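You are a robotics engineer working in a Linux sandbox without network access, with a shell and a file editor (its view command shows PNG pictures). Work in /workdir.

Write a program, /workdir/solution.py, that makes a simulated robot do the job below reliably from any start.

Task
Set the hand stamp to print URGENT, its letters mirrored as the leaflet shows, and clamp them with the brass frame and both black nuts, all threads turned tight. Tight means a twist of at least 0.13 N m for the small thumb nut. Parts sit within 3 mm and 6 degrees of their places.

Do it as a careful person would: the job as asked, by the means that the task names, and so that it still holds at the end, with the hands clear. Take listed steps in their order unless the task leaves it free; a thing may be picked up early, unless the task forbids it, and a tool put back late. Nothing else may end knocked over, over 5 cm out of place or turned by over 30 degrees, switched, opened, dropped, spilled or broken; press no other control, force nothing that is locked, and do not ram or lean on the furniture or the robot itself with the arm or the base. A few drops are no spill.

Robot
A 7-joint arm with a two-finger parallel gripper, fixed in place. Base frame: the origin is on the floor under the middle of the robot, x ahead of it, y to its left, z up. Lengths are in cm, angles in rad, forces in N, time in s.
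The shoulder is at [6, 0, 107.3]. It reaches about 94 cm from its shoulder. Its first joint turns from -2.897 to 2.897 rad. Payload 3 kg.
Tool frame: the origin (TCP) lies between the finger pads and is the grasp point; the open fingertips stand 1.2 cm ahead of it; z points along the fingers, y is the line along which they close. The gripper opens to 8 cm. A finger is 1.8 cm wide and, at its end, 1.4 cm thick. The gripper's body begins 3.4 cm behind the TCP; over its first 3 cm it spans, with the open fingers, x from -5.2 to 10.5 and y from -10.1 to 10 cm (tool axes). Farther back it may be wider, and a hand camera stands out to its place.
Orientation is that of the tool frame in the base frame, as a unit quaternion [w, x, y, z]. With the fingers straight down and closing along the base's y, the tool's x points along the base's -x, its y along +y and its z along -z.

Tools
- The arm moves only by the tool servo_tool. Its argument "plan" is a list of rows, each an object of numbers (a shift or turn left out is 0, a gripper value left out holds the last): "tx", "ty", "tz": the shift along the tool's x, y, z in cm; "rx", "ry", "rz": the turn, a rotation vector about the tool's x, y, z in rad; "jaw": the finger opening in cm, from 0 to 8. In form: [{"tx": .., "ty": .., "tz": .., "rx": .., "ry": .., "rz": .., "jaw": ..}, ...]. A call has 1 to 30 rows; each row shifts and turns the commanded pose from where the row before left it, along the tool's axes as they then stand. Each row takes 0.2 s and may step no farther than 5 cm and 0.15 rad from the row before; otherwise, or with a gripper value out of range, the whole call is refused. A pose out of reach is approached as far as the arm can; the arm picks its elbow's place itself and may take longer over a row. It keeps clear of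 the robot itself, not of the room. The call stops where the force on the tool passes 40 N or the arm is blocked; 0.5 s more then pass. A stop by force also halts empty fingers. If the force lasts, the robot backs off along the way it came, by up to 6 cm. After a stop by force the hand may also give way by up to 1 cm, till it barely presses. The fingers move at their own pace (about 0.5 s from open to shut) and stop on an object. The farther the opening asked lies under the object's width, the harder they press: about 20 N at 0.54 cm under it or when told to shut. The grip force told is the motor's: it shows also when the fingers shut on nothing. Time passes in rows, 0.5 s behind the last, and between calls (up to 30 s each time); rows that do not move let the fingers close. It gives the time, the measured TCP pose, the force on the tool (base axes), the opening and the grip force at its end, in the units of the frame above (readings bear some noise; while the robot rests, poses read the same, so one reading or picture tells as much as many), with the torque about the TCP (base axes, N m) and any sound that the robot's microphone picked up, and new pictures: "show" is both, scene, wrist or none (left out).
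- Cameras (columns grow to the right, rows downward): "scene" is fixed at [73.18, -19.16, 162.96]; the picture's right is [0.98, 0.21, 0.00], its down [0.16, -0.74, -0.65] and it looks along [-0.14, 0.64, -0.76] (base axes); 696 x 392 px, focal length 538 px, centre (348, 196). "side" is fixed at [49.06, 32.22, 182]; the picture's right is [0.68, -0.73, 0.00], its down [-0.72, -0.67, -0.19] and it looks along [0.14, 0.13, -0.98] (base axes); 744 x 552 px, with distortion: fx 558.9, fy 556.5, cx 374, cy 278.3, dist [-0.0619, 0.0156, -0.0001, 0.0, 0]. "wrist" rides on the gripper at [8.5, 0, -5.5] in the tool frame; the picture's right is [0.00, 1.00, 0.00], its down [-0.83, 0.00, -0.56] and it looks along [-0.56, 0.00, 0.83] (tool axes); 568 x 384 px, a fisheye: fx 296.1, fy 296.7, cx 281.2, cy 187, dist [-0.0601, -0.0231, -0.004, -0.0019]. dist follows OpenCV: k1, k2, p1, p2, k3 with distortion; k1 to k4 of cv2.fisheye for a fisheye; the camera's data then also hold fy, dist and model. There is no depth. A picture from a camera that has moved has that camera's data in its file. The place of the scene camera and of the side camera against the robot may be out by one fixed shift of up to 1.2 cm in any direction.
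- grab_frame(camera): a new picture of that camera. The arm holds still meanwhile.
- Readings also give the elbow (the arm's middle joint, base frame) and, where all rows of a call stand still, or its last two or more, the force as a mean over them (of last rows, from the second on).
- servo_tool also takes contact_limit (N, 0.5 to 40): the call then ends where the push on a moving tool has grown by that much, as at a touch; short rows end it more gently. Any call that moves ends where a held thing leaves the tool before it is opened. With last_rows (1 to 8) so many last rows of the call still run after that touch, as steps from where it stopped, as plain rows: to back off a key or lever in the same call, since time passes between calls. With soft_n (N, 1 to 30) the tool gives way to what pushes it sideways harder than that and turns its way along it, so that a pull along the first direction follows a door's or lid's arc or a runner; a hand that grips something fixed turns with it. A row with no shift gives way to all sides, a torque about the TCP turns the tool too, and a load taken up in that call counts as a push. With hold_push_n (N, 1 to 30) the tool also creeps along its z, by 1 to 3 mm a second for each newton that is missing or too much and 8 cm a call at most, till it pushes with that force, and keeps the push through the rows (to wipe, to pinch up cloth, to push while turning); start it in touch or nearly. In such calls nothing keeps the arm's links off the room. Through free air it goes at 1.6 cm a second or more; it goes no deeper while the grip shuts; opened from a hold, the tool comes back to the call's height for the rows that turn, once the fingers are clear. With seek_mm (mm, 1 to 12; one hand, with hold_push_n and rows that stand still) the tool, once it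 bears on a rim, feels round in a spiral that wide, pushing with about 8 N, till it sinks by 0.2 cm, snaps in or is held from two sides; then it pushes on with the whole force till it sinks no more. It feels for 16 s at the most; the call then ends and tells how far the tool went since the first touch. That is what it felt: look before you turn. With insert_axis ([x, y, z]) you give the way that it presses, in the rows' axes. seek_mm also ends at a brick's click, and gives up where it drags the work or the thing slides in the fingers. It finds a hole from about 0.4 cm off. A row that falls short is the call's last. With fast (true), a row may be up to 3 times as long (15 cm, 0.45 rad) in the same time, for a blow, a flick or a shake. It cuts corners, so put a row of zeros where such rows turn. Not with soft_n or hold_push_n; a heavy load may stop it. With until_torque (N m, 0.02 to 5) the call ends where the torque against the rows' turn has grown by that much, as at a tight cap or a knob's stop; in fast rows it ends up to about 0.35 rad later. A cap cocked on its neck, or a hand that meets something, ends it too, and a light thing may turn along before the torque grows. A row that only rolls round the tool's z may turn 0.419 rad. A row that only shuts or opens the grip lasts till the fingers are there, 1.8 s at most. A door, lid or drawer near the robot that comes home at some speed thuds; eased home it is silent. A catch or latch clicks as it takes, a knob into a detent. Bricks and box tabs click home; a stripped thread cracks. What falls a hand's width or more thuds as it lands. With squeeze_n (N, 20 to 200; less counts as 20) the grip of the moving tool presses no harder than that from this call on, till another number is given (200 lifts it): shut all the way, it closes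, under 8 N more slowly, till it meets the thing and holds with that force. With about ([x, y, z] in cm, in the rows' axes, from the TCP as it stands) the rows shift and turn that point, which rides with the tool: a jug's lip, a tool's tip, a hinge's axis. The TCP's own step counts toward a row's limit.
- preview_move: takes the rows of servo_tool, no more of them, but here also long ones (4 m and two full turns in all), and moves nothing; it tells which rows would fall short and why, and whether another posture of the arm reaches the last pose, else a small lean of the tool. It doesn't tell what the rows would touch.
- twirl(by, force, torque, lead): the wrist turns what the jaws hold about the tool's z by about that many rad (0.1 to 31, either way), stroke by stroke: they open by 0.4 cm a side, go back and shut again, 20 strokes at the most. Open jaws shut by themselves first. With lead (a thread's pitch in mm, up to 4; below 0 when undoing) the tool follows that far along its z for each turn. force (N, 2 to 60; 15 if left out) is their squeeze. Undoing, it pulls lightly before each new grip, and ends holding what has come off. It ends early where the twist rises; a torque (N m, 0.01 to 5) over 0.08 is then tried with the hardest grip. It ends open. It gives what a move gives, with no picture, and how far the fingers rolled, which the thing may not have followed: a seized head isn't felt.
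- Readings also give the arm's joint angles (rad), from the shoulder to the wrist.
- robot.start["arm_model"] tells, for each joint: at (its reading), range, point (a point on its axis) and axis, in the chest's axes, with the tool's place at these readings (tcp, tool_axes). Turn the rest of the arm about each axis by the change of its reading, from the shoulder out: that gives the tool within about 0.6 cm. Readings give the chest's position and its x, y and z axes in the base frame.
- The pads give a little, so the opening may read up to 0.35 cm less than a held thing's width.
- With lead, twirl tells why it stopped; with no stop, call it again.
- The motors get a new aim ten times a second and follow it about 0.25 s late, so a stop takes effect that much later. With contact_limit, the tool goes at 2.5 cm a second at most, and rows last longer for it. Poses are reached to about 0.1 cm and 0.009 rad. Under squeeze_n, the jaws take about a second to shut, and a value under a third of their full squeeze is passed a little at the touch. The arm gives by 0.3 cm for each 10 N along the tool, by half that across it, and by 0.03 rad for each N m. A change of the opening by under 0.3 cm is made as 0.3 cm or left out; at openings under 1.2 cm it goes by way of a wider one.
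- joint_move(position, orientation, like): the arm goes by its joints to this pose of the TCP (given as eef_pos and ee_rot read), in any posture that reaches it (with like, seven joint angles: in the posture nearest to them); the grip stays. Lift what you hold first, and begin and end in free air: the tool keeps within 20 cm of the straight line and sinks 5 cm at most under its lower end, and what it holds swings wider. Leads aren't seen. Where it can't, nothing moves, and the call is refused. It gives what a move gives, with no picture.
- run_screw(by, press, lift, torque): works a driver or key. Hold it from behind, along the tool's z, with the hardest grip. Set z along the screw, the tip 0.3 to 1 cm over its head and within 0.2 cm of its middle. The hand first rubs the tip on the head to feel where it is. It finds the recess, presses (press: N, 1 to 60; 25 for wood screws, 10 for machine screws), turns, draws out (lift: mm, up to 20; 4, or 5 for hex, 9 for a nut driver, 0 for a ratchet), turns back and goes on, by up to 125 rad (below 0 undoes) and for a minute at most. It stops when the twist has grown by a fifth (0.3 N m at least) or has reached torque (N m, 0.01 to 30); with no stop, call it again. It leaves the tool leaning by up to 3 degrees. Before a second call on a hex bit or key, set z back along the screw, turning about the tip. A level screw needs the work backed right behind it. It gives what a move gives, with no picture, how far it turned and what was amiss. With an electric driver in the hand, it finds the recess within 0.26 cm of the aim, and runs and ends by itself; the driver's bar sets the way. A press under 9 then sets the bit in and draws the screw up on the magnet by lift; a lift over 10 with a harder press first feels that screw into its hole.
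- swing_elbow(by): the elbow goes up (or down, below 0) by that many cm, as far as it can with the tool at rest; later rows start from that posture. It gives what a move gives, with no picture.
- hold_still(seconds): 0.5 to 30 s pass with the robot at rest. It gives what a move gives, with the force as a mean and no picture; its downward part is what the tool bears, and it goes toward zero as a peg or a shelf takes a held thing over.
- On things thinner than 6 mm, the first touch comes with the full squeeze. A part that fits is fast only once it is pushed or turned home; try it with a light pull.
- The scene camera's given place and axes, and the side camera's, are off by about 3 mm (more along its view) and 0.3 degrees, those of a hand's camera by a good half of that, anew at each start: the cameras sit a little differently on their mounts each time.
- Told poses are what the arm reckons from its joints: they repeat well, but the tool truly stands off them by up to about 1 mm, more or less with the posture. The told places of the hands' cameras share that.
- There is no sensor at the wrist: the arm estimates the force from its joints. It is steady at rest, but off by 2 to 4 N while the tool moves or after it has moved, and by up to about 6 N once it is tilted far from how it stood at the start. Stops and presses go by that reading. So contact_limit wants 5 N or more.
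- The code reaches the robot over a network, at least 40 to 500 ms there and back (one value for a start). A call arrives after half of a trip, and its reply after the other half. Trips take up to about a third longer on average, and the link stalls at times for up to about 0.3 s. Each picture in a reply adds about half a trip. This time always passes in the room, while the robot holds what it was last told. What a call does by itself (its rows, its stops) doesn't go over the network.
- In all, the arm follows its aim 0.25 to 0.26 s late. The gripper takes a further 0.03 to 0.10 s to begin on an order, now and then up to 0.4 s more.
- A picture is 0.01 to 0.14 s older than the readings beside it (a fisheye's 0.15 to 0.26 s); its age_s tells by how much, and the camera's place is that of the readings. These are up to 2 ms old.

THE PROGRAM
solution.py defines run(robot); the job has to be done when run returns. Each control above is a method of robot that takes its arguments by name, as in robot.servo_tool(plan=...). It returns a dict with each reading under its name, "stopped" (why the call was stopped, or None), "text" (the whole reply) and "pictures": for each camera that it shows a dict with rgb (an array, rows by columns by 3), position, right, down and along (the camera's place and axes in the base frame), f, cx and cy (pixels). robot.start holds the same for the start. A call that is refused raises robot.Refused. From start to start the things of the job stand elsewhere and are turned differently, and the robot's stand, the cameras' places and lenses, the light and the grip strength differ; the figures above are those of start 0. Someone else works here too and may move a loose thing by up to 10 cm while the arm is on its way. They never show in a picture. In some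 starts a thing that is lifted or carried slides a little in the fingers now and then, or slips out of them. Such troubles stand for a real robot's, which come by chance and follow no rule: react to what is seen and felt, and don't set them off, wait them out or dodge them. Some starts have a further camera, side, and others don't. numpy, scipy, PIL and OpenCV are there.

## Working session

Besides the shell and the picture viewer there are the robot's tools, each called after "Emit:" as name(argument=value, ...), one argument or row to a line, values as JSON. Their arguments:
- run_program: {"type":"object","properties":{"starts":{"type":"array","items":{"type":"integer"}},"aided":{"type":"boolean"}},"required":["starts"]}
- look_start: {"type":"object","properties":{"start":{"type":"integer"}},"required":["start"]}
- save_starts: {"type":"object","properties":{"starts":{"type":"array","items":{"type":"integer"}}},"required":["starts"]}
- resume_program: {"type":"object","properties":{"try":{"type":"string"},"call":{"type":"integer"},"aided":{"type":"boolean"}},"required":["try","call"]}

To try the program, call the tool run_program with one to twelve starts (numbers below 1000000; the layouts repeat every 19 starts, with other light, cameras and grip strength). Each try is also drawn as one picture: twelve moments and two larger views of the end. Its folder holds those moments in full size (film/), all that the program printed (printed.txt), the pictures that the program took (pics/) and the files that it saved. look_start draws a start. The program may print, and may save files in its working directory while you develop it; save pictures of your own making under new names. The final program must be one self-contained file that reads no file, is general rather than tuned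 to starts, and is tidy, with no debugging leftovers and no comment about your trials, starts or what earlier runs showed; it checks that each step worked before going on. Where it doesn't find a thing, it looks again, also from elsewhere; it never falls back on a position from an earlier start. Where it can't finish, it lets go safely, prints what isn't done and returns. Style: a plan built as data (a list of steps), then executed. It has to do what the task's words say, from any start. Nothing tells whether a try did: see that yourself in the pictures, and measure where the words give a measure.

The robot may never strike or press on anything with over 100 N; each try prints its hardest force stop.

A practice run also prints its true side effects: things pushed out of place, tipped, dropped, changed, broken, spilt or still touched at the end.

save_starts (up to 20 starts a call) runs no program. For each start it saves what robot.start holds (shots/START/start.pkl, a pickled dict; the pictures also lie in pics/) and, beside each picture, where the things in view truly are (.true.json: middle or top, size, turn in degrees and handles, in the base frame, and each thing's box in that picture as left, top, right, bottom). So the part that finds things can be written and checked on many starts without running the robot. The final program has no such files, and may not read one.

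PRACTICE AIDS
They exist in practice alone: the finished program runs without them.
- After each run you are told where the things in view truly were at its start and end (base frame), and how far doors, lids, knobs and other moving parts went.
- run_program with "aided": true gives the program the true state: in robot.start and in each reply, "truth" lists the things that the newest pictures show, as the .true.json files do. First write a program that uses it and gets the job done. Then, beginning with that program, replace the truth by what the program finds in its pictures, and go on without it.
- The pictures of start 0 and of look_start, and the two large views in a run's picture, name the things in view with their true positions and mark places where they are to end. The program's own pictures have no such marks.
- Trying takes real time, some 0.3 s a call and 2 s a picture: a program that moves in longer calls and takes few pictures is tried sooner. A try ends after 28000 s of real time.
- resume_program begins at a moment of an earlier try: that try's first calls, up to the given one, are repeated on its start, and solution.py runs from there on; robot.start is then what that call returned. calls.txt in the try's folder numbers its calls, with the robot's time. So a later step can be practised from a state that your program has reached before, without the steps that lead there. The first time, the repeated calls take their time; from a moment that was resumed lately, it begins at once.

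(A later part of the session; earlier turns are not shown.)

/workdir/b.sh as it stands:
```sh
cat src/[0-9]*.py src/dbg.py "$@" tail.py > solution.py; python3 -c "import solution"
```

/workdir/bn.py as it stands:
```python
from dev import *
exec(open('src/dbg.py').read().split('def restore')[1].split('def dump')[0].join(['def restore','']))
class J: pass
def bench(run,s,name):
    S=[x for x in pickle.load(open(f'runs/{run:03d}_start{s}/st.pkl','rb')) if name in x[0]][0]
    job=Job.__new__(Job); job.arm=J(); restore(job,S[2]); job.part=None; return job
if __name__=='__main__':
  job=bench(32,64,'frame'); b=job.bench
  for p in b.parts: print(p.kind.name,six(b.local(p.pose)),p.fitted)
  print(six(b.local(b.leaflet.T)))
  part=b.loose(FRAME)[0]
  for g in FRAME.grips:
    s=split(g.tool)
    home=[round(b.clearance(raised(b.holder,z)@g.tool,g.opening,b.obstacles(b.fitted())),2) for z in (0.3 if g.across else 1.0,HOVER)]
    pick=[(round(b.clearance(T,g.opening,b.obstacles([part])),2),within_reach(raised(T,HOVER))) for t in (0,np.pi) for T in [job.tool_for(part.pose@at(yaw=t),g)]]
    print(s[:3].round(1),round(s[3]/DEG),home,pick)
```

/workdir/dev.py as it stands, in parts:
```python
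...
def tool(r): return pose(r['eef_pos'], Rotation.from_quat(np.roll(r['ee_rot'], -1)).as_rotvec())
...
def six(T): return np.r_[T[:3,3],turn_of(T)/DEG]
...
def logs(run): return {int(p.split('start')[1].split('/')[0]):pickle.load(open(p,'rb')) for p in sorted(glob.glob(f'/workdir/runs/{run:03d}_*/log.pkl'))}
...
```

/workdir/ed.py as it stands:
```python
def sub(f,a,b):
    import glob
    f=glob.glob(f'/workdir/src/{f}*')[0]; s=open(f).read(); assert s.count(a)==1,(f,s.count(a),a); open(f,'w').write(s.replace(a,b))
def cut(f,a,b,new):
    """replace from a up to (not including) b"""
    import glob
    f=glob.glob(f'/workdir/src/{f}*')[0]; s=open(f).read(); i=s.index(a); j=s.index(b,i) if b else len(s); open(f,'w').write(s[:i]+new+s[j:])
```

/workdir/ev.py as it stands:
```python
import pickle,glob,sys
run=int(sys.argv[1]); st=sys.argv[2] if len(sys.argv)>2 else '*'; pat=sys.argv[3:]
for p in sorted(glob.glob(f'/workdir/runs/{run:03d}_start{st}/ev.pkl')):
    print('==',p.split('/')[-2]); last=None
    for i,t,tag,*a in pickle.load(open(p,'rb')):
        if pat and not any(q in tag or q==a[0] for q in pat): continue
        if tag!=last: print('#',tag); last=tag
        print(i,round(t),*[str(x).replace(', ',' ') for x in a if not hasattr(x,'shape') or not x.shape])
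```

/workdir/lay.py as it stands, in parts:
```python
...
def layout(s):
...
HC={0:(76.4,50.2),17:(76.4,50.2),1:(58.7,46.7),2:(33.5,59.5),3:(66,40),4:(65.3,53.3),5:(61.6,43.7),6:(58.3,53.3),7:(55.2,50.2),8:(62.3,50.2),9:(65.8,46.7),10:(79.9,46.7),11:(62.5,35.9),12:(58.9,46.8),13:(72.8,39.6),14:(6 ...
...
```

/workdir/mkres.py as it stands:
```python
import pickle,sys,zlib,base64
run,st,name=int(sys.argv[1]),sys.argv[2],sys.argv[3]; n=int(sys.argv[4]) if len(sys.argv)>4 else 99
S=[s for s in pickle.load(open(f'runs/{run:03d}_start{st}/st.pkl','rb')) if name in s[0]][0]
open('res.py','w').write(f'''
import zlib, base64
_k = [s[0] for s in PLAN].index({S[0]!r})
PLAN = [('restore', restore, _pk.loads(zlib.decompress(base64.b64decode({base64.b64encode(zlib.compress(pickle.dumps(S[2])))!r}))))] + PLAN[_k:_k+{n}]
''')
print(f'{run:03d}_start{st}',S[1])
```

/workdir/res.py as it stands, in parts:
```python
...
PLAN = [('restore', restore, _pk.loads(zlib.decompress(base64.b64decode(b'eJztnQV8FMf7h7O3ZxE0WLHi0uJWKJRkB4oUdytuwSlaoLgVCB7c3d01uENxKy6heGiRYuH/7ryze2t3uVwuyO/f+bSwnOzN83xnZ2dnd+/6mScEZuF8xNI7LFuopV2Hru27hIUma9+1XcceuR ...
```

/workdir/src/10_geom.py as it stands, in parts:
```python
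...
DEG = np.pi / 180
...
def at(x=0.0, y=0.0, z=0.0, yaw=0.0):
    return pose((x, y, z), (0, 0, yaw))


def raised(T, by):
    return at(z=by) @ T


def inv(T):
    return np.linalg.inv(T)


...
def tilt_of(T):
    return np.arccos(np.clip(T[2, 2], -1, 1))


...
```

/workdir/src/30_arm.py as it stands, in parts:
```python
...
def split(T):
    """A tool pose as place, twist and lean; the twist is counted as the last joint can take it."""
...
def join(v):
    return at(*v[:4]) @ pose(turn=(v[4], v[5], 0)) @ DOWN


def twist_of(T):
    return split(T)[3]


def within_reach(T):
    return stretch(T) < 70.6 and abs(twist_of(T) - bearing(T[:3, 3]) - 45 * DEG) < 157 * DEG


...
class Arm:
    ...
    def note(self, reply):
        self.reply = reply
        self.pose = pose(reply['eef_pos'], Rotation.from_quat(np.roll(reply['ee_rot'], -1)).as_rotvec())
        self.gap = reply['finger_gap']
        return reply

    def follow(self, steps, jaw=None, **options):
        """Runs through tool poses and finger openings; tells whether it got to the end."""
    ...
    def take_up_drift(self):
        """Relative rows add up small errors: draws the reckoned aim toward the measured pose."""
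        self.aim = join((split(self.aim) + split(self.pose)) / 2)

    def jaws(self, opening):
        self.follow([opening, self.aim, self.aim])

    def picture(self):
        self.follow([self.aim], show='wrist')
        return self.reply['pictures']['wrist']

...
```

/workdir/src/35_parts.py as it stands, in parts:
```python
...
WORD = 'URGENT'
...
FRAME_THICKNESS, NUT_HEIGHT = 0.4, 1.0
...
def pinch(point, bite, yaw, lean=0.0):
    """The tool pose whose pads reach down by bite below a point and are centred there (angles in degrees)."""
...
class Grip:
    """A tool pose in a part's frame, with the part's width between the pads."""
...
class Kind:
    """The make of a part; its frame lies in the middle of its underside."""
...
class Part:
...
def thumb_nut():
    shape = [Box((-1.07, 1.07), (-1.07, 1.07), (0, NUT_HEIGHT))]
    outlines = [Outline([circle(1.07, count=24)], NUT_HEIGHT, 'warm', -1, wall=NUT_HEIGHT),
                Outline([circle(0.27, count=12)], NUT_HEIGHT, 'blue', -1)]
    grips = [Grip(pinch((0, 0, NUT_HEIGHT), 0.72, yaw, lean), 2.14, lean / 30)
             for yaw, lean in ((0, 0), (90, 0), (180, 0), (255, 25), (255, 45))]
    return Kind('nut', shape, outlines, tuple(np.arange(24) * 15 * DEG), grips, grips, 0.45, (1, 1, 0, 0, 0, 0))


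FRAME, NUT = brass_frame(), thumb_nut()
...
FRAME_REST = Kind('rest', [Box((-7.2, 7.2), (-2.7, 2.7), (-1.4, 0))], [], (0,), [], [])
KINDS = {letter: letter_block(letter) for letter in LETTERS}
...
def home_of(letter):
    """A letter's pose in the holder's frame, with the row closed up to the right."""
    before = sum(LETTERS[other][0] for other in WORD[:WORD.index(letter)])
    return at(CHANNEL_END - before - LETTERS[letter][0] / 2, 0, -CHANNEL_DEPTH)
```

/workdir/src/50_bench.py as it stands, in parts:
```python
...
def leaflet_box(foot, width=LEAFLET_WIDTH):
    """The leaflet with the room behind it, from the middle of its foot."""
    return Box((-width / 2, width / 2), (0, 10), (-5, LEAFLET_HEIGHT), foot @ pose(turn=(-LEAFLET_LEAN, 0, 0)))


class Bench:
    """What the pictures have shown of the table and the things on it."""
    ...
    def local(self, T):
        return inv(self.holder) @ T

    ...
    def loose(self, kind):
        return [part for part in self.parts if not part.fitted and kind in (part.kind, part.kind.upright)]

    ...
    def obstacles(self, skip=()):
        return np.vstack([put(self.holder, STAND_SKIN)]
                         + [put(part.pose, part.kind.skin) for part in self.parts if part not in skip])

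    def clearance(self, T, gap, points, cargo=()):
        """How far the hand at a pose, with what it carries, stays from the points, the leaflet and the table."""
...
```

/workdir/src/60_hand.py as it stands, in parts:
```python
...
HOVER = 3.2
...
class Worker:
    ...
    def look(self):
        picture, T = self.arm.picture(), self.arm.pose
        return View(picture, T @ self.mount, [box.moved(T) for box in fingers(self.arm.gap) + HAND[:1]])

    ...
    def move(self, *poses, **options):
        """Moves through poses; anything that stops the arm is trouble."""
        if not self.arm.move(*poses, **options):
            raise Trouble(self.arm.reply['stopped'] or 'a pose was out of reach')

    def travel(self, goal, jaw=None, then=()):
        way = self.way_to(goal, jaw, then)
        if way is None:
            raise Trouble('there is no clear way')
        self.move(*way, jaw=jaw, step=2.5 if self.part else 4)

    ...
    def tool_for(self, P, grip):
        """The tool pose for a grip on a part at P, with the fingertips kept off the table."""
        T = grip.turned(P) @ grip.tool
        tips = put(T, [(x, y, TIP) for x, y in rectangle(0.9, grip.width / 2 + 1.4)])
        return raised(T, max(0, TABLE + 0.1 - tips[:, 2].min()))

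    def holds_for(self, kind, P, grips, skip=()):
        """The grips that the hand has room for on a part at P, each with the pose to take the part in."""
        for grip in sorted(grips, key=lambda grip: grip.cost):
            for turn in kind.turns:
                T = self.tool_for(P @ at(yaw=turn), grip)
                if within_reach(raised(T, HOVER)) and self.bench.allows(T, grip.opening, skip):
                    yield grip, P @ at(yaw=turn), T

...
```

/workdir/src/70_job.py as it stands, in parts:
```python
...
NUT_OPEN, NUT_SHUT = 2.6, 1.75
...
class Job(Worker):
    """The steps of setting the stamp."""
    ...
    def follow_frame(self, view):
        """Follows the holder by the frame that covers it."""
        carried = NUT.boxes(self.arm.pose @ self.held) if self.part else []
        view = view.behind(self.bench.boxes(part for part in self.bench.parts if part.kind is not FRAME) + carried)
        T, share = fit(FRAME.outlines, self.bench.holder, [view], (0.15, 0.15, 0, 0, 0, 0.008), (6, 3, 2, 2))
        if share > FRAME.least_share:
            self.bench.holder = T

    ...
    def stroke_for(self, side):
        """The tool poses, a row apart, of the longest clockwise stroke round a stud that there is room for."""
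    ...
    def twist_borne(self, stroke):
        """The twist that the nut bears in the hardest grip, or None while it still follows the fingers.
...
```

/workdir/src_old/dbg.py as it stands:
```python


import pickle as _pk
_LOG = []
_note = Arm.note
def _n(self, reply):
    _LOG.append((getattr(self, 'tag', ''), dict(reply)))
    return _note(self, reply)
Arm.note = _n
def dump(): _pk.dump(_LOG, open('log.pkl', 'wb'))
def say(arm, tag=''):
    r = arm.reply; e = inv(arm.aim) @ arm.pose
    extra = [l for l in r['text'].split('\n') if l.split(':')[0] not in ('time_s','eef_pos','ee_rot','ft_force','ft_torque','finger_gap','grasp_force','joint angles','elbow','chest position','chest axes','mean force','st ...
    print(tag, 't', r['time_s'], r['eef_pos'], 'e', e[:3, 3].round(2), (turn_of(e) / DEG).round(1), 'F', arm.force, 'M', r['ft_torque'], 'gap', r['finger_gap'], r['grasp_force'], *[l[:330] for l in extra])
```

```bash
cd /workdir; cat > q1.py <<'E'
from bn import *
job=bench(34,59,'right nut'); b=job.bench
for p in b.parts: print(p.kind.name,six(b.local(p.pose)),p.fitted)
print('leaflet',six(b.local(b.leaflet.T)), 'holder', six(b.holder))
for part in b.loose(NUT):
  print(six(b.local(part.pose)))
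  for lean in (-25,-15,0,10,20,25,30,35,45,55):
    g=Grip(pinch((0,0,1),0.72,0,lean),2.14)
    row=[]
    for yaw in range(0,360,15):
        P=b.holder@at(*b.local(part.pose)[:3,3],yaw*DEG)
        T=job.tool_for(P,g)
        c=b.clearance(T,g.opening,b.obstacles([part]))
        row.append(f'{c:5.2f}'+(' ' if within_reach(raised(T,HOVER)) else 'x'))
    print(f'{lean:4d}',''.join(row))
E
python3 q1.py
```

```text
F [-14.255 -20.981  -8.200   0.000   0.000   6.741] False
C [ -8.426 -13.464  -8.200   0.000   0.000  -5.601] False
nut [-8.228 -6.997 -8.200  0.000  0.000 -0.163] False
nut [18.339 -3.624 -8.200  0.000  0.000 -0.163] False
U [ 4.178  0.020 -0.794 -0.378 -0.368  0.209] True
R [ 2.403  0.009 -0.821 -0.136 -0.400  0.372] True
G [ 0.499  0.028 -0.680  0.378 -0.111 -0.132] True
E [-1.129  0.010 -0.863  0.128 -0.025  0.389] True
N [-2.863 -0.118 -0.801  0.690 -0.364  0.483] True
T [-4.498 -0.018 -0.818 -0.041 -0.449 -0.479] True
rest [  5.017 -18.145  -6.795  -1.137  -0.226   6.559] False
frame [-0.008  0.006  0.020  0.034 -0.124 -0.081] True
leaflet [ -1.223  22.061   0.708 -25.945   2.071  -8.972] holder [ 33.551  59.485  82.200   0.000   0.000   0.163]
[-8.228 -6.997 -8.200  0.000  0.000 -0.163]
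 -25 -2.20 -1.38 -0.49  0.50  0.50  0.33  0.27  0.32 -0.93 -2.08 -2.56 -2.59 -2.60 -2.60 -2.60 -2.55 -2.55 -2.09 -1.79 -2.58x-2.60x-2.59x-2.59 -2.60 
 -15 -2.58 -2.09 -1.05 -0.11  0.03 -0.01  0.17 -0.04 -1.35 -2.43 -2.60 -2.60 -2.59 -2.59 -2.60 -2.59 -1.86 -1.80 -1.79 -2.10x-2.60x-2.60x-2.60 -2.60 
   0 -2.59 -2.56 -2.43 -1.24 -0.86 -1.14 -1.20 -1.16 -2.21 -2.55 -2.60 -2.60 -2.59 -2.56 -2.43 -1.80 -1.80 -1.80 -1.79 -1.76x-2.21x-2.55x-2.60 -2.60 
  10 -2.47 -2.60 -2.60 -2.37 -1.32 -1.28 -1.35 -1.66 -2.56 -2.59 -2.60 -2.59 -2.55 -2.51 -1.49 -1.69 -1.79 -1.76 -1.79 -1.50x-1.64x-2.56x-2.60 -2.59 
  20 -2.59 -2.60 -2.60 -2.48 -2.41 -1.53 -1.28 -2.53 -2.60 -2.59 -2.60 -2.60 -2.52 -1.62 -0.69 -0.69 -1.22 -0.78 -0.96 -0.78x-1.10x-2.28x-2.60 -2.59 
  25 -2.60 -2.60 -2.60 -2.55 -2.55 -2.09 -1.45 -2.58 -2.60 -2.59 -2.59 -2.60 -2.20 -1.38 -0.49 -0.25 -0.41 -0.45 -0.12 -0.14x-0.93x-2.08x-2.56 -2.59 
  30 -2.59 -2.60 -2.60 -2.60 -2.59 -2.55 -2.05 -2.60 -2.60 -2.59 -2.59 -2.57 -1.86 -0.97 -0.16  0.47  0.48  0.10  0.13  0.10x-0.65x-1.89x-2.53 -2.60 
  35 -2.59 -2.60 -2.59 -2.60 -2.60 -2.59 -2.51 -2.60 -2.60 -2.60 -2.60 -2.57 -1.48 -0.72  0.16  0.67  0.53 -0.25 -0.29 -0.24x-0.50x-1.73x-2.59 -2.59 
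  45 -2.87 -3.16 -3.20 -3.26 -3.15 -2.60 -2.59 -2.60 -2.60 -2.59 -2.58 -2.36 -0.87 -0.07 -0.05 -0.03  0.13 -0.94 -1.09 -0.74x-0.07x-1.38x-2.58 -2.59 
  55 -3.80 -4.80 -4.81 -4.77 -3.55 -2.60 -2.58 -2.56 -2.57 -2.54 -2.56 -1.99 -0.70 -0.70 -0.70 -0.70 -0.70 -1.08 -1.35 -0.74x-0.70x-1.03x-2.44 -2.56 
[18.339 -3.624 -8.200  0.000  0.000 -0.163]
 -25 -1.08  0.16 -1.32 -2.09 -2.51 -1.63  0.02  0.50  0.50  0.50  0.50  0.50  0.50  0.50x 0.50x 0.30x-0.69x-1.49x-2.16x-2.53x-1.00 -0.80 -1.79 -1.75 
 -15 -1.08  0.95 -0.51 -1.58 -2.14 -2.24 -0.63  1.23  1.50  1.50  1.50  1.50  1.50  1.50  1.50 -0.12 -0.93 -1.62x-2.16x-1.58x 0.20 -0.80 -1.79 -1.80 
   0 -1.08  0.95  1.01 -0.57 -1.41 -1.99 -1.88  0.15  1.50  1.50  1.50  1.50  1.50  1.50  1.01 -0.57 -1.41 -1.99x-1.88x 0.15x 1.50 -0.46 -1.43 -1.75 
  10 -0.60  0.95  1.50 -0.22 -1.17 -1.74 -2.16 -1.00  0.81  1.50  1.44  1.32  1.40  1.42 -0.16 -1.24 -1.90 -2.24x-0.95x 0.88x 1.50 -0.09 -0.51 -0.59 
  20  0.65  1.36  1.50x 0.13x-0.81x-1.56x-2.16 -2.13 -0.40  0.61  0.29 -0.04  0.04  0.62 -0.90 -1.85 -2.37 -1.91x-0.29x 1.50x 1.50  1.50  0.86  0.79 
  25  1.50  1.50x 1.50x 0.30x-0.69x-1.49x-2.16x-2.53 -1.00 -0.09 -0.17 -0.43 -0.47  0.16 -1.32 -2.09 -2.51 -1.63x 0.02x 1.50x 1.50  1.50  1.50  1.50 
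  30  1.50x 1.50x 1.50x 0.59x-0.58x-1.37x-2.16x-2.58x-1.62 -0.65 -0.78 -0.81 -0.85 -0.42 -1.74 -2.37 -2.49 -1.36x 0.32x 1.50x 1.50  1.50  1.50  1.50 
  35  1.50x 1.50x 1.50x 0.97x-0.45x-1.27x-2.16x-2.56x-2.28 -1.31 -1.41 -1.38 -1.24 -1.15 -2.16 -2.49 -2.43 -1.05x 0.68x 1.50x 1.50  1.50  1.50  1.50 
  45  0.47x 0.47x 0.47x 0.47x-1.17x-3.23x-2.16x-2.60x-3.29x-2.77 -2.60 -2.35 -2.35 -2.90 -2.59 -2.60 -2.01 -0.56x 0.47x 0.47x 0.47  0.47  0.47  0.47x
  55 -0.70x-0.70x-0.70x-0.70x-1.82x-5.09x-4.98x-5.14x-5.01x-3.85 -4.79 -4.81 -4.72 -3.56 -2.59 -2.52 -1.58 -0.70x-0.70x-0.70x-0.70 -0.70 -0.70 -0.70x
```

View /workdir/runs/034_start59/film.png

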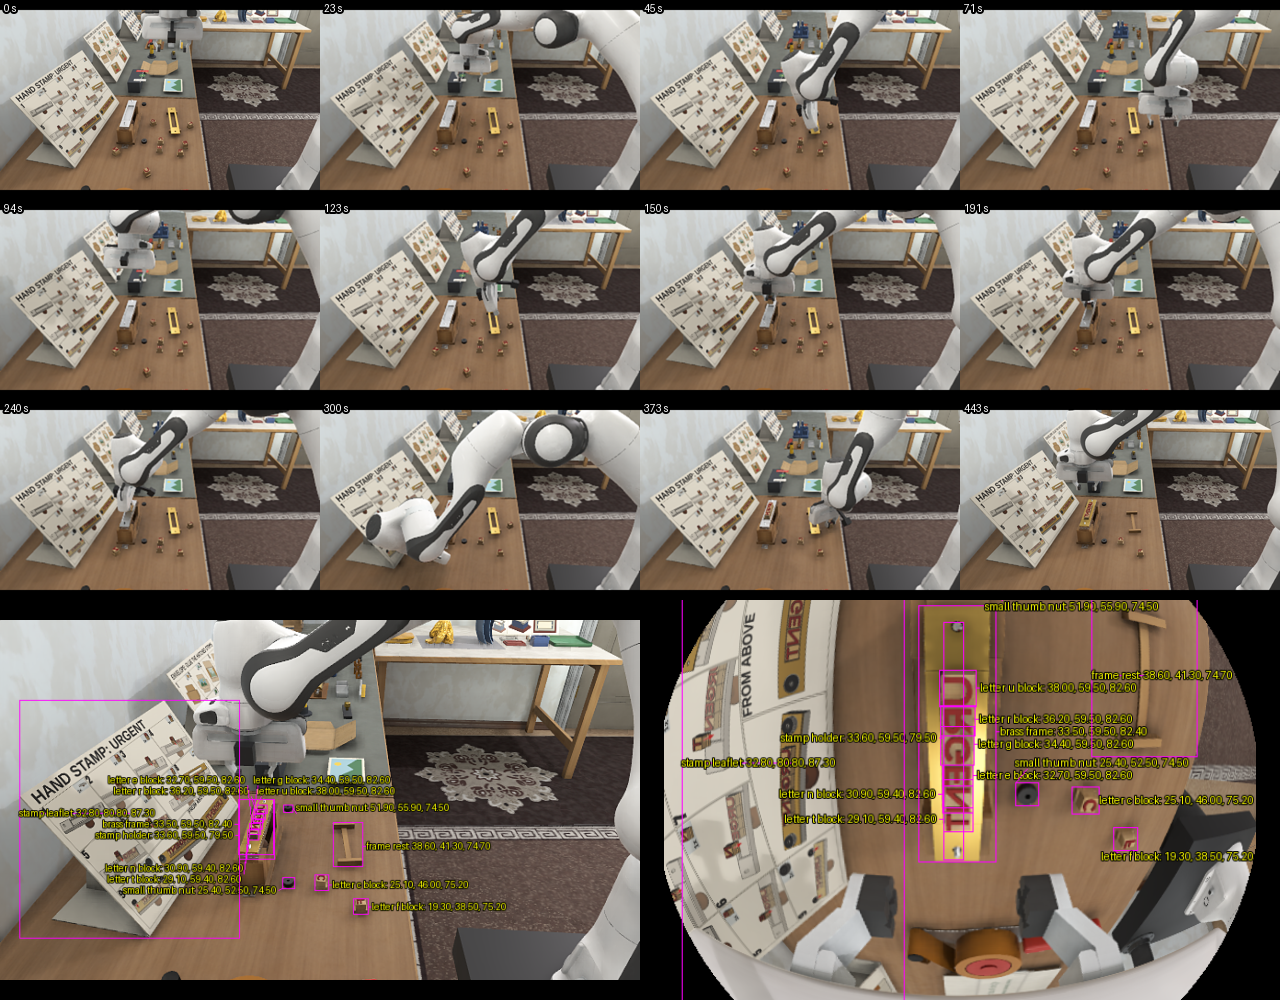

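```bash
cd /workdir; python3 - <<'E'
from ed import *
sub('35',"""    grips = [Grip(pinch((0, 0, NUT_HEIGHT), 0.72, yaw, lean), 2.14, lean / 30)
             for yaw, lean in ((0, 0), (90, 0), (180, 0), (255, 25), (255, 45))]
    return Kind('nut', shape, outlines, tuple(np.arange(24) * 15 * DEG), grips, grips, 0.45, (1, 1, 0, 0, 0, 0))
""","""
    def grip(yaw, lean):
        return Grip(pinch((0, 0, NUT_HEIGHT), 0.72, yaw, lean), 2.14, max(lean / 30, -lean / 12))

    grips = [grip(*angles) for angles in ((0, 0), (90, 0), (180, 0), (255, 25), (255, 33), (255, 45))]
    rough = [grip(0, lean) for lean in (0, 12, 25, 29, 33, 38, 45, -15, -21, -26)]
    return Kind('nut', shape, outlines, tuple(np.arange(24) * 15 * DEG), grips, rough, 0.45, (1, 1, 0, 0, 0, 0))
""")
E
cat lay.py | head -50; cat dev.py; ls shots
```

```text
from dev import *
import json
def layout(s):
    o={}
    for c in ('side','scene','wrist'):
        try: t=json.load(open(f'/workdir/shots/{s}/pics/000_{c}.true.json'))
        except: continue
        for th in t['things']:
            if 'centre' in th and 'size' in th:
                n=th['name']
                if 'nut' in n: n+=str(round(th['centre'][0]))+'_'+str(round(th['centre'][1]))
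                o[n]=th
    return o
HC={0:(76.4,50.2),17:(76.4,50.2),1:(58.7,46.7),2:(33.5,59.5),3:(66,40),4:(65.3,53.3),5:(61.6,43.7),6:(58.3,53.3),7:(55.2,50.2),8:(62.3,50.2),9:(65.8,46.7),10:(79.9,46.7),11:(62.5,35.9),12:(58.9,46.8),13:(72.8,39.6),14:(69.3,43.1),15:(61.8,42.6),16:(54.7,50.3),18:(58.7,39.6)}
if __name__=='__main__':
  for s in range(19):
    o=layout(s); H=at(*HC[s],0,(0 if s==2 else -45)*DEG)
    out=[]
    for n,th in sorted(o.items()):
        p=put(inv(H),th['centre']); out.append(f"{n.replace('letter ','').replace(' block','').replace('small thumb ','')[:5]}({p[0]:.0f},{p[1]:.0f},{np.round(wrap(th['yaw']*DEG-yaw_of(H))/DEG):.0f})")
    print(s,' '.join(out))
import pickle,glob,sys
exec(''.join(open(f).read() for f in sorted(glob.glob('/workdir/src/[0-9]*.py'))))
np.set_printoptions(precision=3,suppress=True,linewidth=170,sign=' ',floatmode='fixed')
def load(run): return pickle.load(open(glob.glob(f'/workdir/runs/{run:03d}_*/log.pkl')[0],'rb'))
def start(s): return pickle.load(open(f'/workdir/shots/{s}/start.pkl','rb'))
def tool(r): return pose(r['eef_pos'], Rotation.from_quat(np.roll(r['ee_rot'], -1)).as_rotvec())
def view(r,mount=MOUNT):
    T=tool(r); return View(r['pictures']['wrist'],T@mount,[b.moved(T) for b in fingers(r['finger_gap'])+HAND[:1]])
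def save(n,im): cv2.imwrite(f'/workdir/v/{n}.png',np.clip(im[...,::-1] if im.ndim==3 else im,0,255).astype(np.uint8))
def ortho(v,T,hx,hy,st):
    uv=v.project(grid(T,hx,hy,st))[::-1].astype(np.float32); return cv2.remap(v.rgb,uv[...,0],uv[...,1],cv2.INTER_CUBIC)
def six(T): return np.r_[T[:3,3],turn_of(T)/DEG]
def tile(ims,cols):
    ims=list(ims)
    while len(ims)%cols: ims.append(ims[0]*0)
    return np.vstack([np.hstack(ims[i:i+cols]) for i in range(0,len(ims),cols)])
def logs(run): return {int(p.split('start')[1].split('/')[0]):pickle.load(open(p,'rb')) for p in sorted(glob.glob(f'/workdir/runs/{run:03d}_*/log.pkl'))}
def truth(L):
    o={}
    for t,r in L:
        for th in r.get('truth',[]):
            if 'yaw' in th and 'centre' in th: o[th['name']+(str(round(th['centre'][0]))if 'nut' in th['name'] else '')]=at(*th['centre'],th['yaw']*DEG)
    return o
0
1
10
11
12
13
14
15
16
17
18
2
3
4
5
6
7
8
9
```

```bash
cd /workdir; cat > q2.py <<'E'
from lay import *
class J: pass
for s in range(19):
    o=layout(s); H=at(*HC[s],82.2,(0 if s==2 else -45)*DEG)
    job=Job.__new__(Job); job.arm=J(); b=job.bench=Bench(H); job.part=None
    lf=[t for n,t in o.items() if 'leaflet' in n]
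    b.leaflet=leaflet_box(H@at(0,9,-8.2))
    for L in WORD: b.parts.append(Part(KINDS[L],H@home_of(L),True))
    b.parts.append(Part(FRAME,H,True))
    nuts=[]
    for n,t in o.items():
        if n in('letter f block','letter c block'): b.parts.append(Part(KINDS[n[7].upper()],at(*t['centre'][:2],74,t['yaw']*DEG)))
        if n=='frame rest': b.parts.append(Part(FRAME_REST,at(*t['centre'][:2],75.4,t['yaw']*DEG)))
        if 'nut' in n: nuts.append(Part(NUT,at(*t['centre'][:2],74))); b.parts.append(nuts[-1])
    out=[]
    for n in nuts:
        best=max((b.clearance(T,g.opening,b.obstacles([n])),round(split(g.tool)[5]/DEG)) for g,P,T in job.holds_for(NUT,n.pose,NUT.rough_grips,[n]))
        fit_=sorted({round(np.linalg.norm(split(g.tool)[4:])/DEG) for g,P,T in job.holds_for(NUT,n.pose,NUT.grips,[n])})
        out.append(f'{b.local(n.pose)[:2,3].round(1)} {best[0]:.2f} {fit_}')
    print(s,*out,sep=' | ')
E
time python3 q2.py
```

```text
0 | [ 1.800 -7.600] 1.29 [33, 45] | [ 11.000 -22.800] 1.50 [0, 25, 33, 45]
1 | [ -1.400 -15.600] 1.50 [0, 25, 33, 45] | [  1.600 -25.400] 1.50 [0, 25, 33, 45]
2 | [-8.100 -7.000] 0.82 [33] | [18.400 -3.600] 1.50 [0, 25, 33, 45]
3 | [-10.000 -18.400] 1.50 [0, 25, 33, 45] | [ 11.900 -25.200] 1.50 [0, 25, 33, 45]
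4 | [ 15.000 -23.600] 1.50 [0, 25, 33, 45] | [ 21.100 -19.700] 1.50 [0, 25, 33, 45]
5 | [ -3.000 -13.200] 1.50 [0, 25, 33, 45] | [  2.400 -14.100] 1.50 [0, 25, 33, 45]
6 | [-14.200  -1.600] 1.11 [33, 45] | [ -4.200 -24.100] 1.50 [0, 25, 33, 45]
7 | [-23.900 -16.100] 1.50 [0, 25, 33, 45] | [ 17.500 -19.300] 1.50 [0, 25, 33, 45]
8 | [ -3.000 -15.400] 1.50 [0, 25, 33, 45] | [ -4.700 -21.600] 1.50 [0, 25, 33, 45]
9 | [ 15.200 -18.500] 1.08 [0, 25, 33, 45] | [ 20.800 -18.100] 1.50 [0, 25, 33, 45]
10 | [ -1.200 -15.500] 1.50 [0, 25, 33, 45] | [ 13.400 -27.800] 1.50 [0, 25, 33, 45]
11 | [  1.400 -23.500] 1.50 [0, 25, 33, 45] | [ 6.400 -6.900] 0.77 [33]
12 | [ -7.400 -18.800] 1.50 [0, 25, 33, 45] | [-16.600  -0.100] 1.50 [0, 25, 33, 45]
13 | [  2.100 -24.000] 1.50 [0, 25, 33, 45] | [ 19.500 -20.500] 1.50 [0, 25, 33, 45]
14 | [ -6.400 -23.500] 1.50 [0, 25, 33, 45] | [ 20.000 -23.000] 1.50 [0, 25, 33, 45]
15 | [ 20.400 -10.200] 1.50 [0, 25, 33, 45] | [ -4.000 -20.200] 1.50 [0, 25, 33, 45]
16 | [  7.200 -20.500] 1.50 [0, 25, 33, 45] | [-3.300 -9.000] 1.50 [0, 25, 33, 45]
17 | [ -3.700 -10.500] 1.50 [0, 25, 33, 45] | [ 18.400 -24.500] 1.50 [0, 25, 33, 45]
18 | [ 10.200 -21.500] 1.50 [0, 25, 33, 45] | [ -5.500 -23.300] 1.50 [0, 25, 33, 45]
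real	0m42.145s
user	0m42.234s
sys	0m0.051s
```

```bash
cd /workdir; cat nt.py; for r in 032 033 034; do for d in runs/${r}_*; do echo $d; grep -h "nut stands" $d/printed.txt; done; done; python3 ev.py 34 60 twist; python3 ev.py 34 58 twist; python3 - <<'E'
from dev import *
L=logs(34)[60]
for t,r in L[-6:]:
    for th in r.get('truth',[]):
        if 'nut' in th['name']: print(t,th)
print(L[-1][1]['text'])
E
```

```text
from dev import *
import collections
def nutsamples():
    M={s:find_mount(logs(r)[s][0][1]['pictures']['wrist']) for r,s in ((21,44),(21,48),(28,22),(28,24),(28,27),(28,31),(21,70),(20,38),(20,45))}
    out=[]
    for run in (20,21,22,25,28,29,31):
        for s,L in logs(run).items():
            if s not in M: continue
            for i,(t,r) in enumerate(L):
                if not r.get('pictures') or 'wrist' not in r['pictures'] or i==0: continue
                v=view(r,M[s])
                for th in r.get('truth',[]):
                    if 'nut' in th['name'] and 'centre' in th and th['centre'][2]>70 and th['tilt'] in (0,180):
                        c=np.array(th['centre']); ray=v.place-c; d=np.linalg.norm(ray)
                        held=np.linalg.norm(c-r['eef_pos'])<1.8 and r['grasp_force']>5
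                        if (held or v.sees(grid(pose(c),1.2,1.2,1.2)).all()) and d<min(30,1.9*ray[2]):
                            cat=('held' if held else 'table' if c[2]<75 else 'tip' if c[2]>83.4 else 'tight')+(' near' if d<16 else ' far')+(' top' if d<1.15*ray[2] else ' obl')
                            out.append((cat,v,c))
    return out
if __name__=='__main__':
    S=nutsamples()
    hole=Outline([circle(0.27, count=12)], NUT_HEIGHT, 'blue', -1)
    V={'old':NUT.outlines,'wall':[Outline([circle(1.07)],1,'wood',-1,wall=1.0)],'wall+hole':[Outline([circle(1.07)],1,'wood',-1,wall=1.0),hole]}
    for name,o in V.items():
        R=collections.defaultdict(list)
        for cat,v,c in S:
            P=at(*c[:2],c[2]-0.5); sp=(1,1,0,0,0,0) if 'table' in cat or 'held' in cat else (0.1,0.1,0.3,0,0,0)
            T,sh=fit(o,P@at(0.08,-0.05),[v],sp,(6,3,2,2)); e=T[:3,3]-P[:3,3]; u=(v.place-c)[:2]; u/=np.linalg.norm(u)
            R[cat].append((sh,e[:2]@u,np.cross(np.r_[u,0],e)[2],e[2]))
        print(name)
        for cat in sorted(R):
            a=np.array(R[cat]); print(f'  {cat:16}{len(a):4} share',np.percentile(a[:,0],[5,50]).round(2),'mean',a[:,1:].mean(0).round(2),'sd',a[:,1:].std(0).round(2))
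runs/032_start57
The nut stands still in the hardest grip and bears about 0.19 N m.
The nut stands still in the hardest grip and bears about 0.19 N m.
runs/032_start61
The nut stands still in the hardest grip and bears about 0.27 N m.
The nut stands still in the hardest grip and bears about 0.24 N m.
runs/032_start64
runs/032_start67
The nut stands still in the hardest grip and bears about 0.25 N m.
The nut stands still in the hardest grip and bears about 0.23 N m.
runs/033_start58
runs/033_start63
The nut stands still in the hardest grip and bears about 0.23 N m.
The nut stands still in the hardest grip and bears about 0.21 N m.
runs/033_start64
The nut stands still in the hardest grip and bears about 0.15 N m.
The nut stands still in the hardest grip and bears about 0.23 N m.
runs/033_start74
The nut stands still in the hardest grip and bears about 0.34 N m.
The nut stands still in the hardest grip and bears about 0.32 N m.
runs/034_start58
The nut stands still in the hardest grip and bears about 0.14 N m.
The nut stands still in the hardest grip and bears about 0.16 N m.
runs/034_start59
runs/034_start60
The nut stands still in the hardest grip and bears about 0.17 N m.
The nut stands still in the hardest grip and bears about 0.13 N m.
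runs/034_start62
The nut stands still in the hardest grip and bears about 0.35 N m.
The nut stands still in the hardest grip and bears about 0.36 N m.
== 034_start60
# tighten the right nut
205 520 twist 0.22 [2.12 2.12 2.12 2.09 2.05 2.05 2.09 2.12 2.12] 20.2
226 550 twist 0.18 [2.12 2.12 2.12 2.12 2.09 2.05 2.09 2.12 2.12] 20.5
247 581 twist 0.12 [2.12 2.12 2.12 2.12 2.09 2.05 2.09 2.12 2.12] 19.4
# tighten the left nut
304 772 twist 0.15 [2.12 2.12 2.09 2.05 2.09 2.12 2.12 2.12 2.12] 20.3
325 803 twist 0.13 [2.12 2.12 2.09 2.05 2.05 2.09 2.12 2.12 2.12] 20.1
346 833 twist 0.12 [2.12 2.12 2.09 2.05 2.05 2.09 2.12 2.12 2.12] 20.2
== 034_start58
# tighten the right nut
200 442 twist 0.17 [2.05 2.11 2.11 2.15 2.11 2.08 2.05 2.05 2.08] 21.9
221 470 twist 0.09 [2.05 2.08 2.11 2.15 2.15 2.11 2.08 2.05 2.08] 22.0
242 496 twist 0.17 [2.05 2.08 2.11 2.11 2.15 2.11 2.08 2.05 2.05] 22.0
# tighten the left nut
297 669 twist 0.13 [2.11 2.11 2.08 2.05 2.08 2.11 2.15 2.15 2.11] 22.3
318 694 twist 0.19 [2.15 2.11 2.08 2.05 2.05 2.11 2.11 2.15 2.11] 22.5
339 719 twist 0.17 [2.15 2.11 2.11 2.05 2.05 2.08 2.11 2.15 2.15] 21.6
tighten the left nut {'name': 'small thumb nut', 'centre': [71.4, 33.9, 83.1], 'size': [2.2, 2.1, 1.0], 'yaw': 73.0, 'tilt': 0, 'foot_top_z': [82.6, 83.6]}
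tighten the left nut {'name': 'small thumb nut', 'centre': [60.1, 45.3, 83.1], 'size': [2.2, 2.1, 1.0], 'yaw': 81.0, 'tilt': 0, 'foot_top_z': [82.6, 83.6]}
inspect the stamp {'name': 'small thumb nut', 'centre': [71.4, 33.9, 83.1], 'size': [2.2, 2.1, 1.0], 'yaw': 73.0, 'tilt': 0, 'foot_top_z': [82.6, 83.6]}
inspect the stamp {'name': 'small thumb nut', 'centre': [60.1, 45.3, 83.1], 'size': [2.2, 2.1, 1.0], 'yaw': 81.0, 'tilt': 0, 'foot_top_z': [82.6, 83.6]}
inspect the stamp {'name': 'small thumb nut', 'centre': [71.4, 33.9, 83.1], 'size': [2.2, 2.1, 1.0], 'yaw': 73.0, 'tilt': 0, 'foot_top_z': [82.6, 83.6]}
inspect the stamp {'name': 'small thumb nut', 'centre': [60.1, 45.3, 83.1], 'size': [2.2, 2.1, 1.0], 'yaw': 81.0, 'tilt': 0, 'foot_top_z': [82.6, 83.6]}
inspect the stamp {'name': 'small thumb nut', 'centre': [71.4, 33.9, 83.1], 'size': [2.2, 2.1, 1.0], 'yaw': 73.0, 'tilt': 0, 'foot_top_z': [82.6, 83.6]}
inspect the stamp {'name': 'small thumb nut', 'centre': [60.1, 45.3, 83.1], 'size': [2.2, 2.1, 1.0], 'yaw': 81.0, 'tilt': 0, 'foot_top_z': [82.6, 83.6]}
inspect the stamp {'name': 'small thumb nut', 'centre': [71.4, 33.9, 83.1], 'size': [2.2, 2.1, 1.0], 'yaw': 73.0, 'tilt': 0, 'foot_top_z': [82.6, 83.6]}
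inspect the stamp {'name': 'small thumb nut', 'centre': [60.1, 45.3, 83.1], 'size': [2.2, 2.1, 1.0], 'yaw': 81.0, 'tilt': 0, 'foot_top_z': [82.6, 83.6]}
inspect the stamp {'name': 'small thumb nut', 'centre': [71.4, 33.9, 83.1], 'size': [2.2, 2.1, 1.0], 'yaw': 73.0, 'tilt': 0, 'foot_top_z': [82.6, 83.6]}
inspect the stamp {'name': 'small thumb nut', 'centre': [60.1, 45.3, 83.1], 'size': [2.2, 2.1, 1.0], 'yaw': 81.0, 'tilt': 0, 'foot_top_z': [82.6, 83.6]}
time_s: 844.3
eef_pos: [67.07, 38.36, 94.04]
ee_rot: [0.066, 0.91, -0.377, 0.159]
ft_force: [0.8, -0.3, 1.5]
ft_torque: [-0.07, 0.15, -0.08]
finger_gap: 7.96
grasp_force: 0.1
joint angles: [0.374, 0.674, 0.333, 1.484, -0.642, 1.054, -1.386]
elbow: [29.0, 11.9, 127.1]
joints allow a turn about the tool's z of: [4.189, -2.443]
chest position: [-0.0, 0.0, 107.3]
chest axes: [[1.0, 0.0, 0.0], [0.0, 1.0, 0.0], [0.0, 0.0, 1.0]]
```

```bash
cd /workdir; python3 ev.py 33 64 twist; python3 - <<'E'
from dev import *
for run in (32,33,34):
  for s,L in logs(run).items():
    for side in('right','left'):
        R=[(i,r) for i,(t,r) in enumerate(L) if t==f'tighten the {side} nut']
        if not R: continue
        r=R[len(R)//2][1]; T=tool(r)
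        g=max(q['grasp_force'] for _,q in R)
        ys=[[ (th['yaw'],th['centre'][2]) for th in q.get('truth',[]) if 'nut' in th['name'] and 'centre' in th and np.linalg.norm(np.array(th['centre'][:2])-T[:2,3])<3] for _,q in R if q.get('pictures')]
        print(run,s,side,'lean',round(180-tilt_of(T)/DEG),'grip',g,ys)
E
grep -n "twirl" ex*.py | head
```

```text
== 033_start64
# tighten the right nut
225 500 twist 0.19 [2.08 2.11 2.11 2.11 2.08 2.05 2.05 2.05 2.08] 29.9
246 526 twist 0.18 [2.05 2.08 2.11 2.11 2.11 2.08 2.05 2.05 2.05] 29.5
267 552 twist 0.07 [2.05 2.05 2.08 2.11 2.11 2.11 2.05 2.05 2.05] 30.2
# tighten the left nut
366 817 twist 0.27 [2.05 2.05 2.05 2.05 2.08 2.11 2.11 2.11 2.08] 30.2
387 843 twist 0.19 [2.08 2.08 2.05 2.05 2.08 2.11 2.11 2.11 2.08] 30.1
408 870 twist 0.24 [2.11 2.08 2.05 2.05 2.08 2.11 2.11 2.11 2.08] 29.9
32 57 right lean 45 grip 37.7 [[(109.0, 83.6)], [(69.0, 83.1)]]
32 57 left lean 45 grip 37.6 [[(69.0, 83.6)], [(35.0, 83.1)]]
32 61 right lean 45 grip 31.5 [[(142.0, 83.6)], [(141.0, 83.1)]]
32 61 left lean 45 grip 31.9 [[(-50.0, 83.6)], [(-95.0, 83.1)], [(-95.0, 83.1)], [(-95.0, 83.1)], [(-95.0, 83.1)], [(-95.0, 83.1)], [(-95.0, 83.1)], [(-95.0, 83.1)], [(-92.0, 85.4)], [(-95.0, 83.7)], [(-95.0, 83.7)], [(-96.0, 83.1)], [(-98.0, 83.1)]]
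32 67 right lean 45 grip 37.7 [[(134.0, 83.6)], [(102.0, 83.1)]]
32 67 left lean 45 grip 37.7 [[(30.0, 83.6)], [(-15.0, 83.1)]]
33 63 right lean 0 grip 36.4 [[(93.0, 83.6)], [(56.0, 83.1)]]
33 63 left lean 0 grip 36.6 [[(29.0, 83.6)], [(-10.0, 83.1)]]
33 64 right lean 0 grip 30.4 [[(24.0, 83.6)], [(-9.0, 83.1)]]
33 64 left lean 0 grip 30.5 [[(167.0, 83.7)], [(49.0, 83.1)]]
33 74 right lean 45 grip 44.4 [[(91.0, 83.6)], [(63.0, 83.3)], [(90.0, 83.1)]]
33 74 left lean 45 grip 44.9 [[(-105.0, 83.6)], [(-146.0, 83.1)]]
34 58 right lean 0 grip 22.5 [[(-84.0, 83.6)], [(-118.0, 83.1)]]
34 58 left lean 0 grip 22.5 [[(114.0, 83.6)], [(81.0, 83.1)]]
34 60 right lean 0 grip 20.6 [[(105.0, 83.6)], [(73.0, 83.1)]]
34 60 left lean 0 grip 20.8 [[(112.0, 83.6)], [(81.0, 83.1)]]
34 62 right lean 0 grip 42.9 [[(-51.0, 83.6)], [(-99.0, 83.1)]]
34 62 left lean 0 grip 42.6 [[(56.0, 83.6)], [(7.0, 83.1)]]
```

```bash
cd /workdir; python3 mkres.py 34 60 "tighten the right" 0; cat > xa.py <<'E'

def _yaw(job):
    job.arm.picture(); T=job.arm.pose
    return [(th['yaw'],th['centre'][2]) for th in job.arm.reply.get('truth',[]) if 'nut' in th['name'] and 'centre' in th and np.linalg.norm(np.array(th['centre'][:2])-T[:2,3])<3]
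def calib(self, side=1):
    stroke = self.stroke_for(side)
    entry = int(np.argmax([abs(self.bench.local(T)[1, 1]) for T in stroke]))
    self.travel(raised(stroke[entry], 2), jaw=NUT_OPEN + 0.3)
    before = self.bench.holder
    self.follow_frame(self.look())
    stroke = [self.bench.holder @ inv(before) @ T for T in stroke]
    self.move(stroke[entry], contact_limit=10)
    self.arm.follow([NUT_OPEN, *stroke[entry:]])
    cycle = [*stroke[::-1], stroke[0], NUT_SHUT, *stroke[1:], stroke[-1], NUT_OPEN]
    span=(twist_of(stroke[0]) - twist_of(stroke[-1]))/DEG
    print('span',span,_yaw(self))
    y=_yaw(self)[0][0]; tot=0
    def upd():
        nonlocal y,tot
        r=_yaw(self); d=(y-r[0][0]+90)%360-90; tot+=d; y=r[0][0]; return tot,r[0][1]
    while tot<6*360-110:
        self.arm.follow(cycle); self.arm.take_up_drift(); print(upd(),end=' ')
    print()
    for tq in (0.02,0.02,0.02,0.02,0.02,0.04,0.06,0.08,0.1,0.13,0.16,0.2,0.25):
        self.move(stroke[0])
        r=self.arm.note(self.robot.twirl(by=0.8,force=20,torque=tq,lead=0.8)); self.arm.aim=self.arm.pose
        print(tq,[l for l in r['text'].split('\n') if ':' not in l[:22] or 'twirl' in l or 'stop' in l],upd())
        self.arm.jaws(NUT_OPEN)
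    self.move(stroke[-1])
    for k in range(3):
        self.arm.follow(cycle); print('cycle',upd()); print(self.twist_borne(stroke),upd())
    self.move(raised(self.arm.aim, 2), step=0.9)
PLAN.append(('calib',calib))
E
sh b.sh res.py xa.py
```

```text
034_start60 189
```

Emit:
resume_program(
  try="034_start60",
  call=189,
  aided=true,
)

```text
start 60: the program ran to its end; ended at 824 s after 183 calls; force stops 0; side effects: none; picture: runs/035_start60/film.png
truly, at the start (base frame, cm): letter u block middle [41.9, 26.9, 75.2], turned -97.0 degrees; letter r block middle [48.6, 46.9, 75.2], turned -99.0 degrees; letter g block middle [80.9, 29.7, 75.2], turned 158.0 degrees; letter e block middle [54.9, 33.2, 75.2], turned 152.0 degrees; letter n block middle [51.1, 52.4, 75.2], turned 58.0 degrees; letter t block middle [31.9, 36.2, 75.2], turned 139.0 degrees; brass frame middle [64.2, 19.1, 75.6], turned -74.0 degrees; small thumb nut middle [45.9, 34.1, 74.5], turned 104.0 degrees; small thumb nut middle [56.6, 13.8, 74.5], turned 113.0 degrees; letter f block middle [40.9, 34.8, 75.2], turned -39.0 degrees; letter c block middle [50.3, 36.0, 75.2], turned -49.0 degrees; stamp holder middle [65.8, 39.6, 79.5], turned -45.0 degrees; red tape gun middle [33.6, 59.6, 76.9], turned 55.0 degrees
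truly, at the end (base frame, cm): letter u block middle [68.8, 36.6, 82.6], turned -45.0 degrees; letter r block middle [67.5, 37.9, 82.6], turned -45.0 degrees; letter g block middle [66.3, 39.1, 82.6], turned -45.0 degrees; letter e block middle [65.1, 40.3, 82.6], turned -45.0 degrees; letter n block middle [63.8, 41.6, 82.6], turned 135.0 degrees; letter t block middle [62.6, 42.9, 82.6], turned -45.0 degrees; brass frame middle [65.7, 39.7, 82.4], turned -45.0 degrees; small thumb nut middle [71.3, 33.9, 83.1], turned 75.0 degrees; small thumb nut middle [56.6, 13.8, 74.5], turned 113.0 degrees; stamp holder middle [65.7, 39.6, 79.5], turned -45.0 degrees; frame rest middle [64.2, 19.1, 74.7], turned -74.0 degrees; sender label middle [88.7, 16.9, 80.5], turned 45.0 degrees; letter c block middle [50.3, 36.0, 75.2], turned -49.0 degrees; stamp leaflet middle [80.0, 62.7, 87.3], turned -42.0 degrees; green seal middle [92.4, 12.5, 80.6], turned -45.0 degrees; sticker feeder middle [94.7, 14.8, 77.2], turned -45.0 degrees
truly, parts that move: white carton right wall turns from 90 (shut) to 0 (open) degrees: 2 at the start, 2 to 2 on the way, 2 at the end; white carton right top flap turns from 90 (shut) to 0 (open) degrees: -0 at the start, -0 to -0 on the way, -0 at the end; white carton right bottom flap turns from 90 (shut) to 0 (open) degrees: -0 at the start, -0 to -0 on the way, -0 at the end
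span 79.99999999999999 [(105.0, 83.6)]
(83.0, 83.6) (162.0, 83.5) (244.0, 83.5) (327.0, 83.5) (407.0, 83.5) (488.0, 83.5) (568.0, 83.4) (649.0, 83.4) (729.0, 83.4) (810.0, 83.4) (892.0, 83.4) (974.0, 83.4) (1055.0, 83.3) (1135.0, 83.3) (1217.0, 83.3) (1298.0, 83.3) (1379.0, 83.3) (1458.0, 83.3) (1538.0, 83.2) (1619.0, 83.2) (1701.0, 83.2) (1780.0, 83.2) (1860.0, 83.2) (1941.0, 83.1) (2021.0, 83.1) (2100.0, 83.1) 
0.02 ['stopped: the twist at the wrist rose to the torque asked for'] (2099.0, 83.1)
0.02 ['stopped: the twist at the wrist rose to the torque asked for'] (2101.0, 83.1)
0.02 ['stopped: the twist at the wrist rose to the torque asked for'] (2101.0, 83.1)
0.02 ['stopped: the twist at the wrist rose to the torque asked for'] (2102.0, 83.1)
0.02 ['stopped: the twist at the wrist rose to the torque asked for'] (2102.0, 83.1)
0.04 ['stopped: the twist at the wrist rose to the torque asked for'] (2143.0, 83.1)
0.06 ['stopped: the twist at the wrist rose to the torque asked for'] (2151.0, 83.1)
0.08 ['stopped: the twist at the wrist rose to the torque asked for'] (2163.0, 83.1)
0.1 ['stopped: the twist at the wrist rose to the torque asked for'] (2165.0, 83.1)
0.13 ['stopped: the twist at the wrist rose to the torque asked for'] (2166.0, 83.1)
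0.16 ['stopped: the twist at the wrist rose to the torque asked for'] (2173.0, 83.1)
0.2 ['stopped: the twist at the wrist rose to the torque asked for'] (2176.0, 83.1)
0.25 ['stopped: the twist at the wrist rose to the torque asked for'] (2180.0, 83.1)
cycle (2184.0, 83.1)
0.11920634920634922 (2185.0, 83.1)
cycle (2187.0, 83.1)
0.04412698412698413 (2188.0, 83.1)
cycle (2189.0, 83.1)
0.20619047619047617 (2190.0, 83.1)
The stamp is set to URGENT and clamped.
t 823.5 calls 183 cpu 3
```

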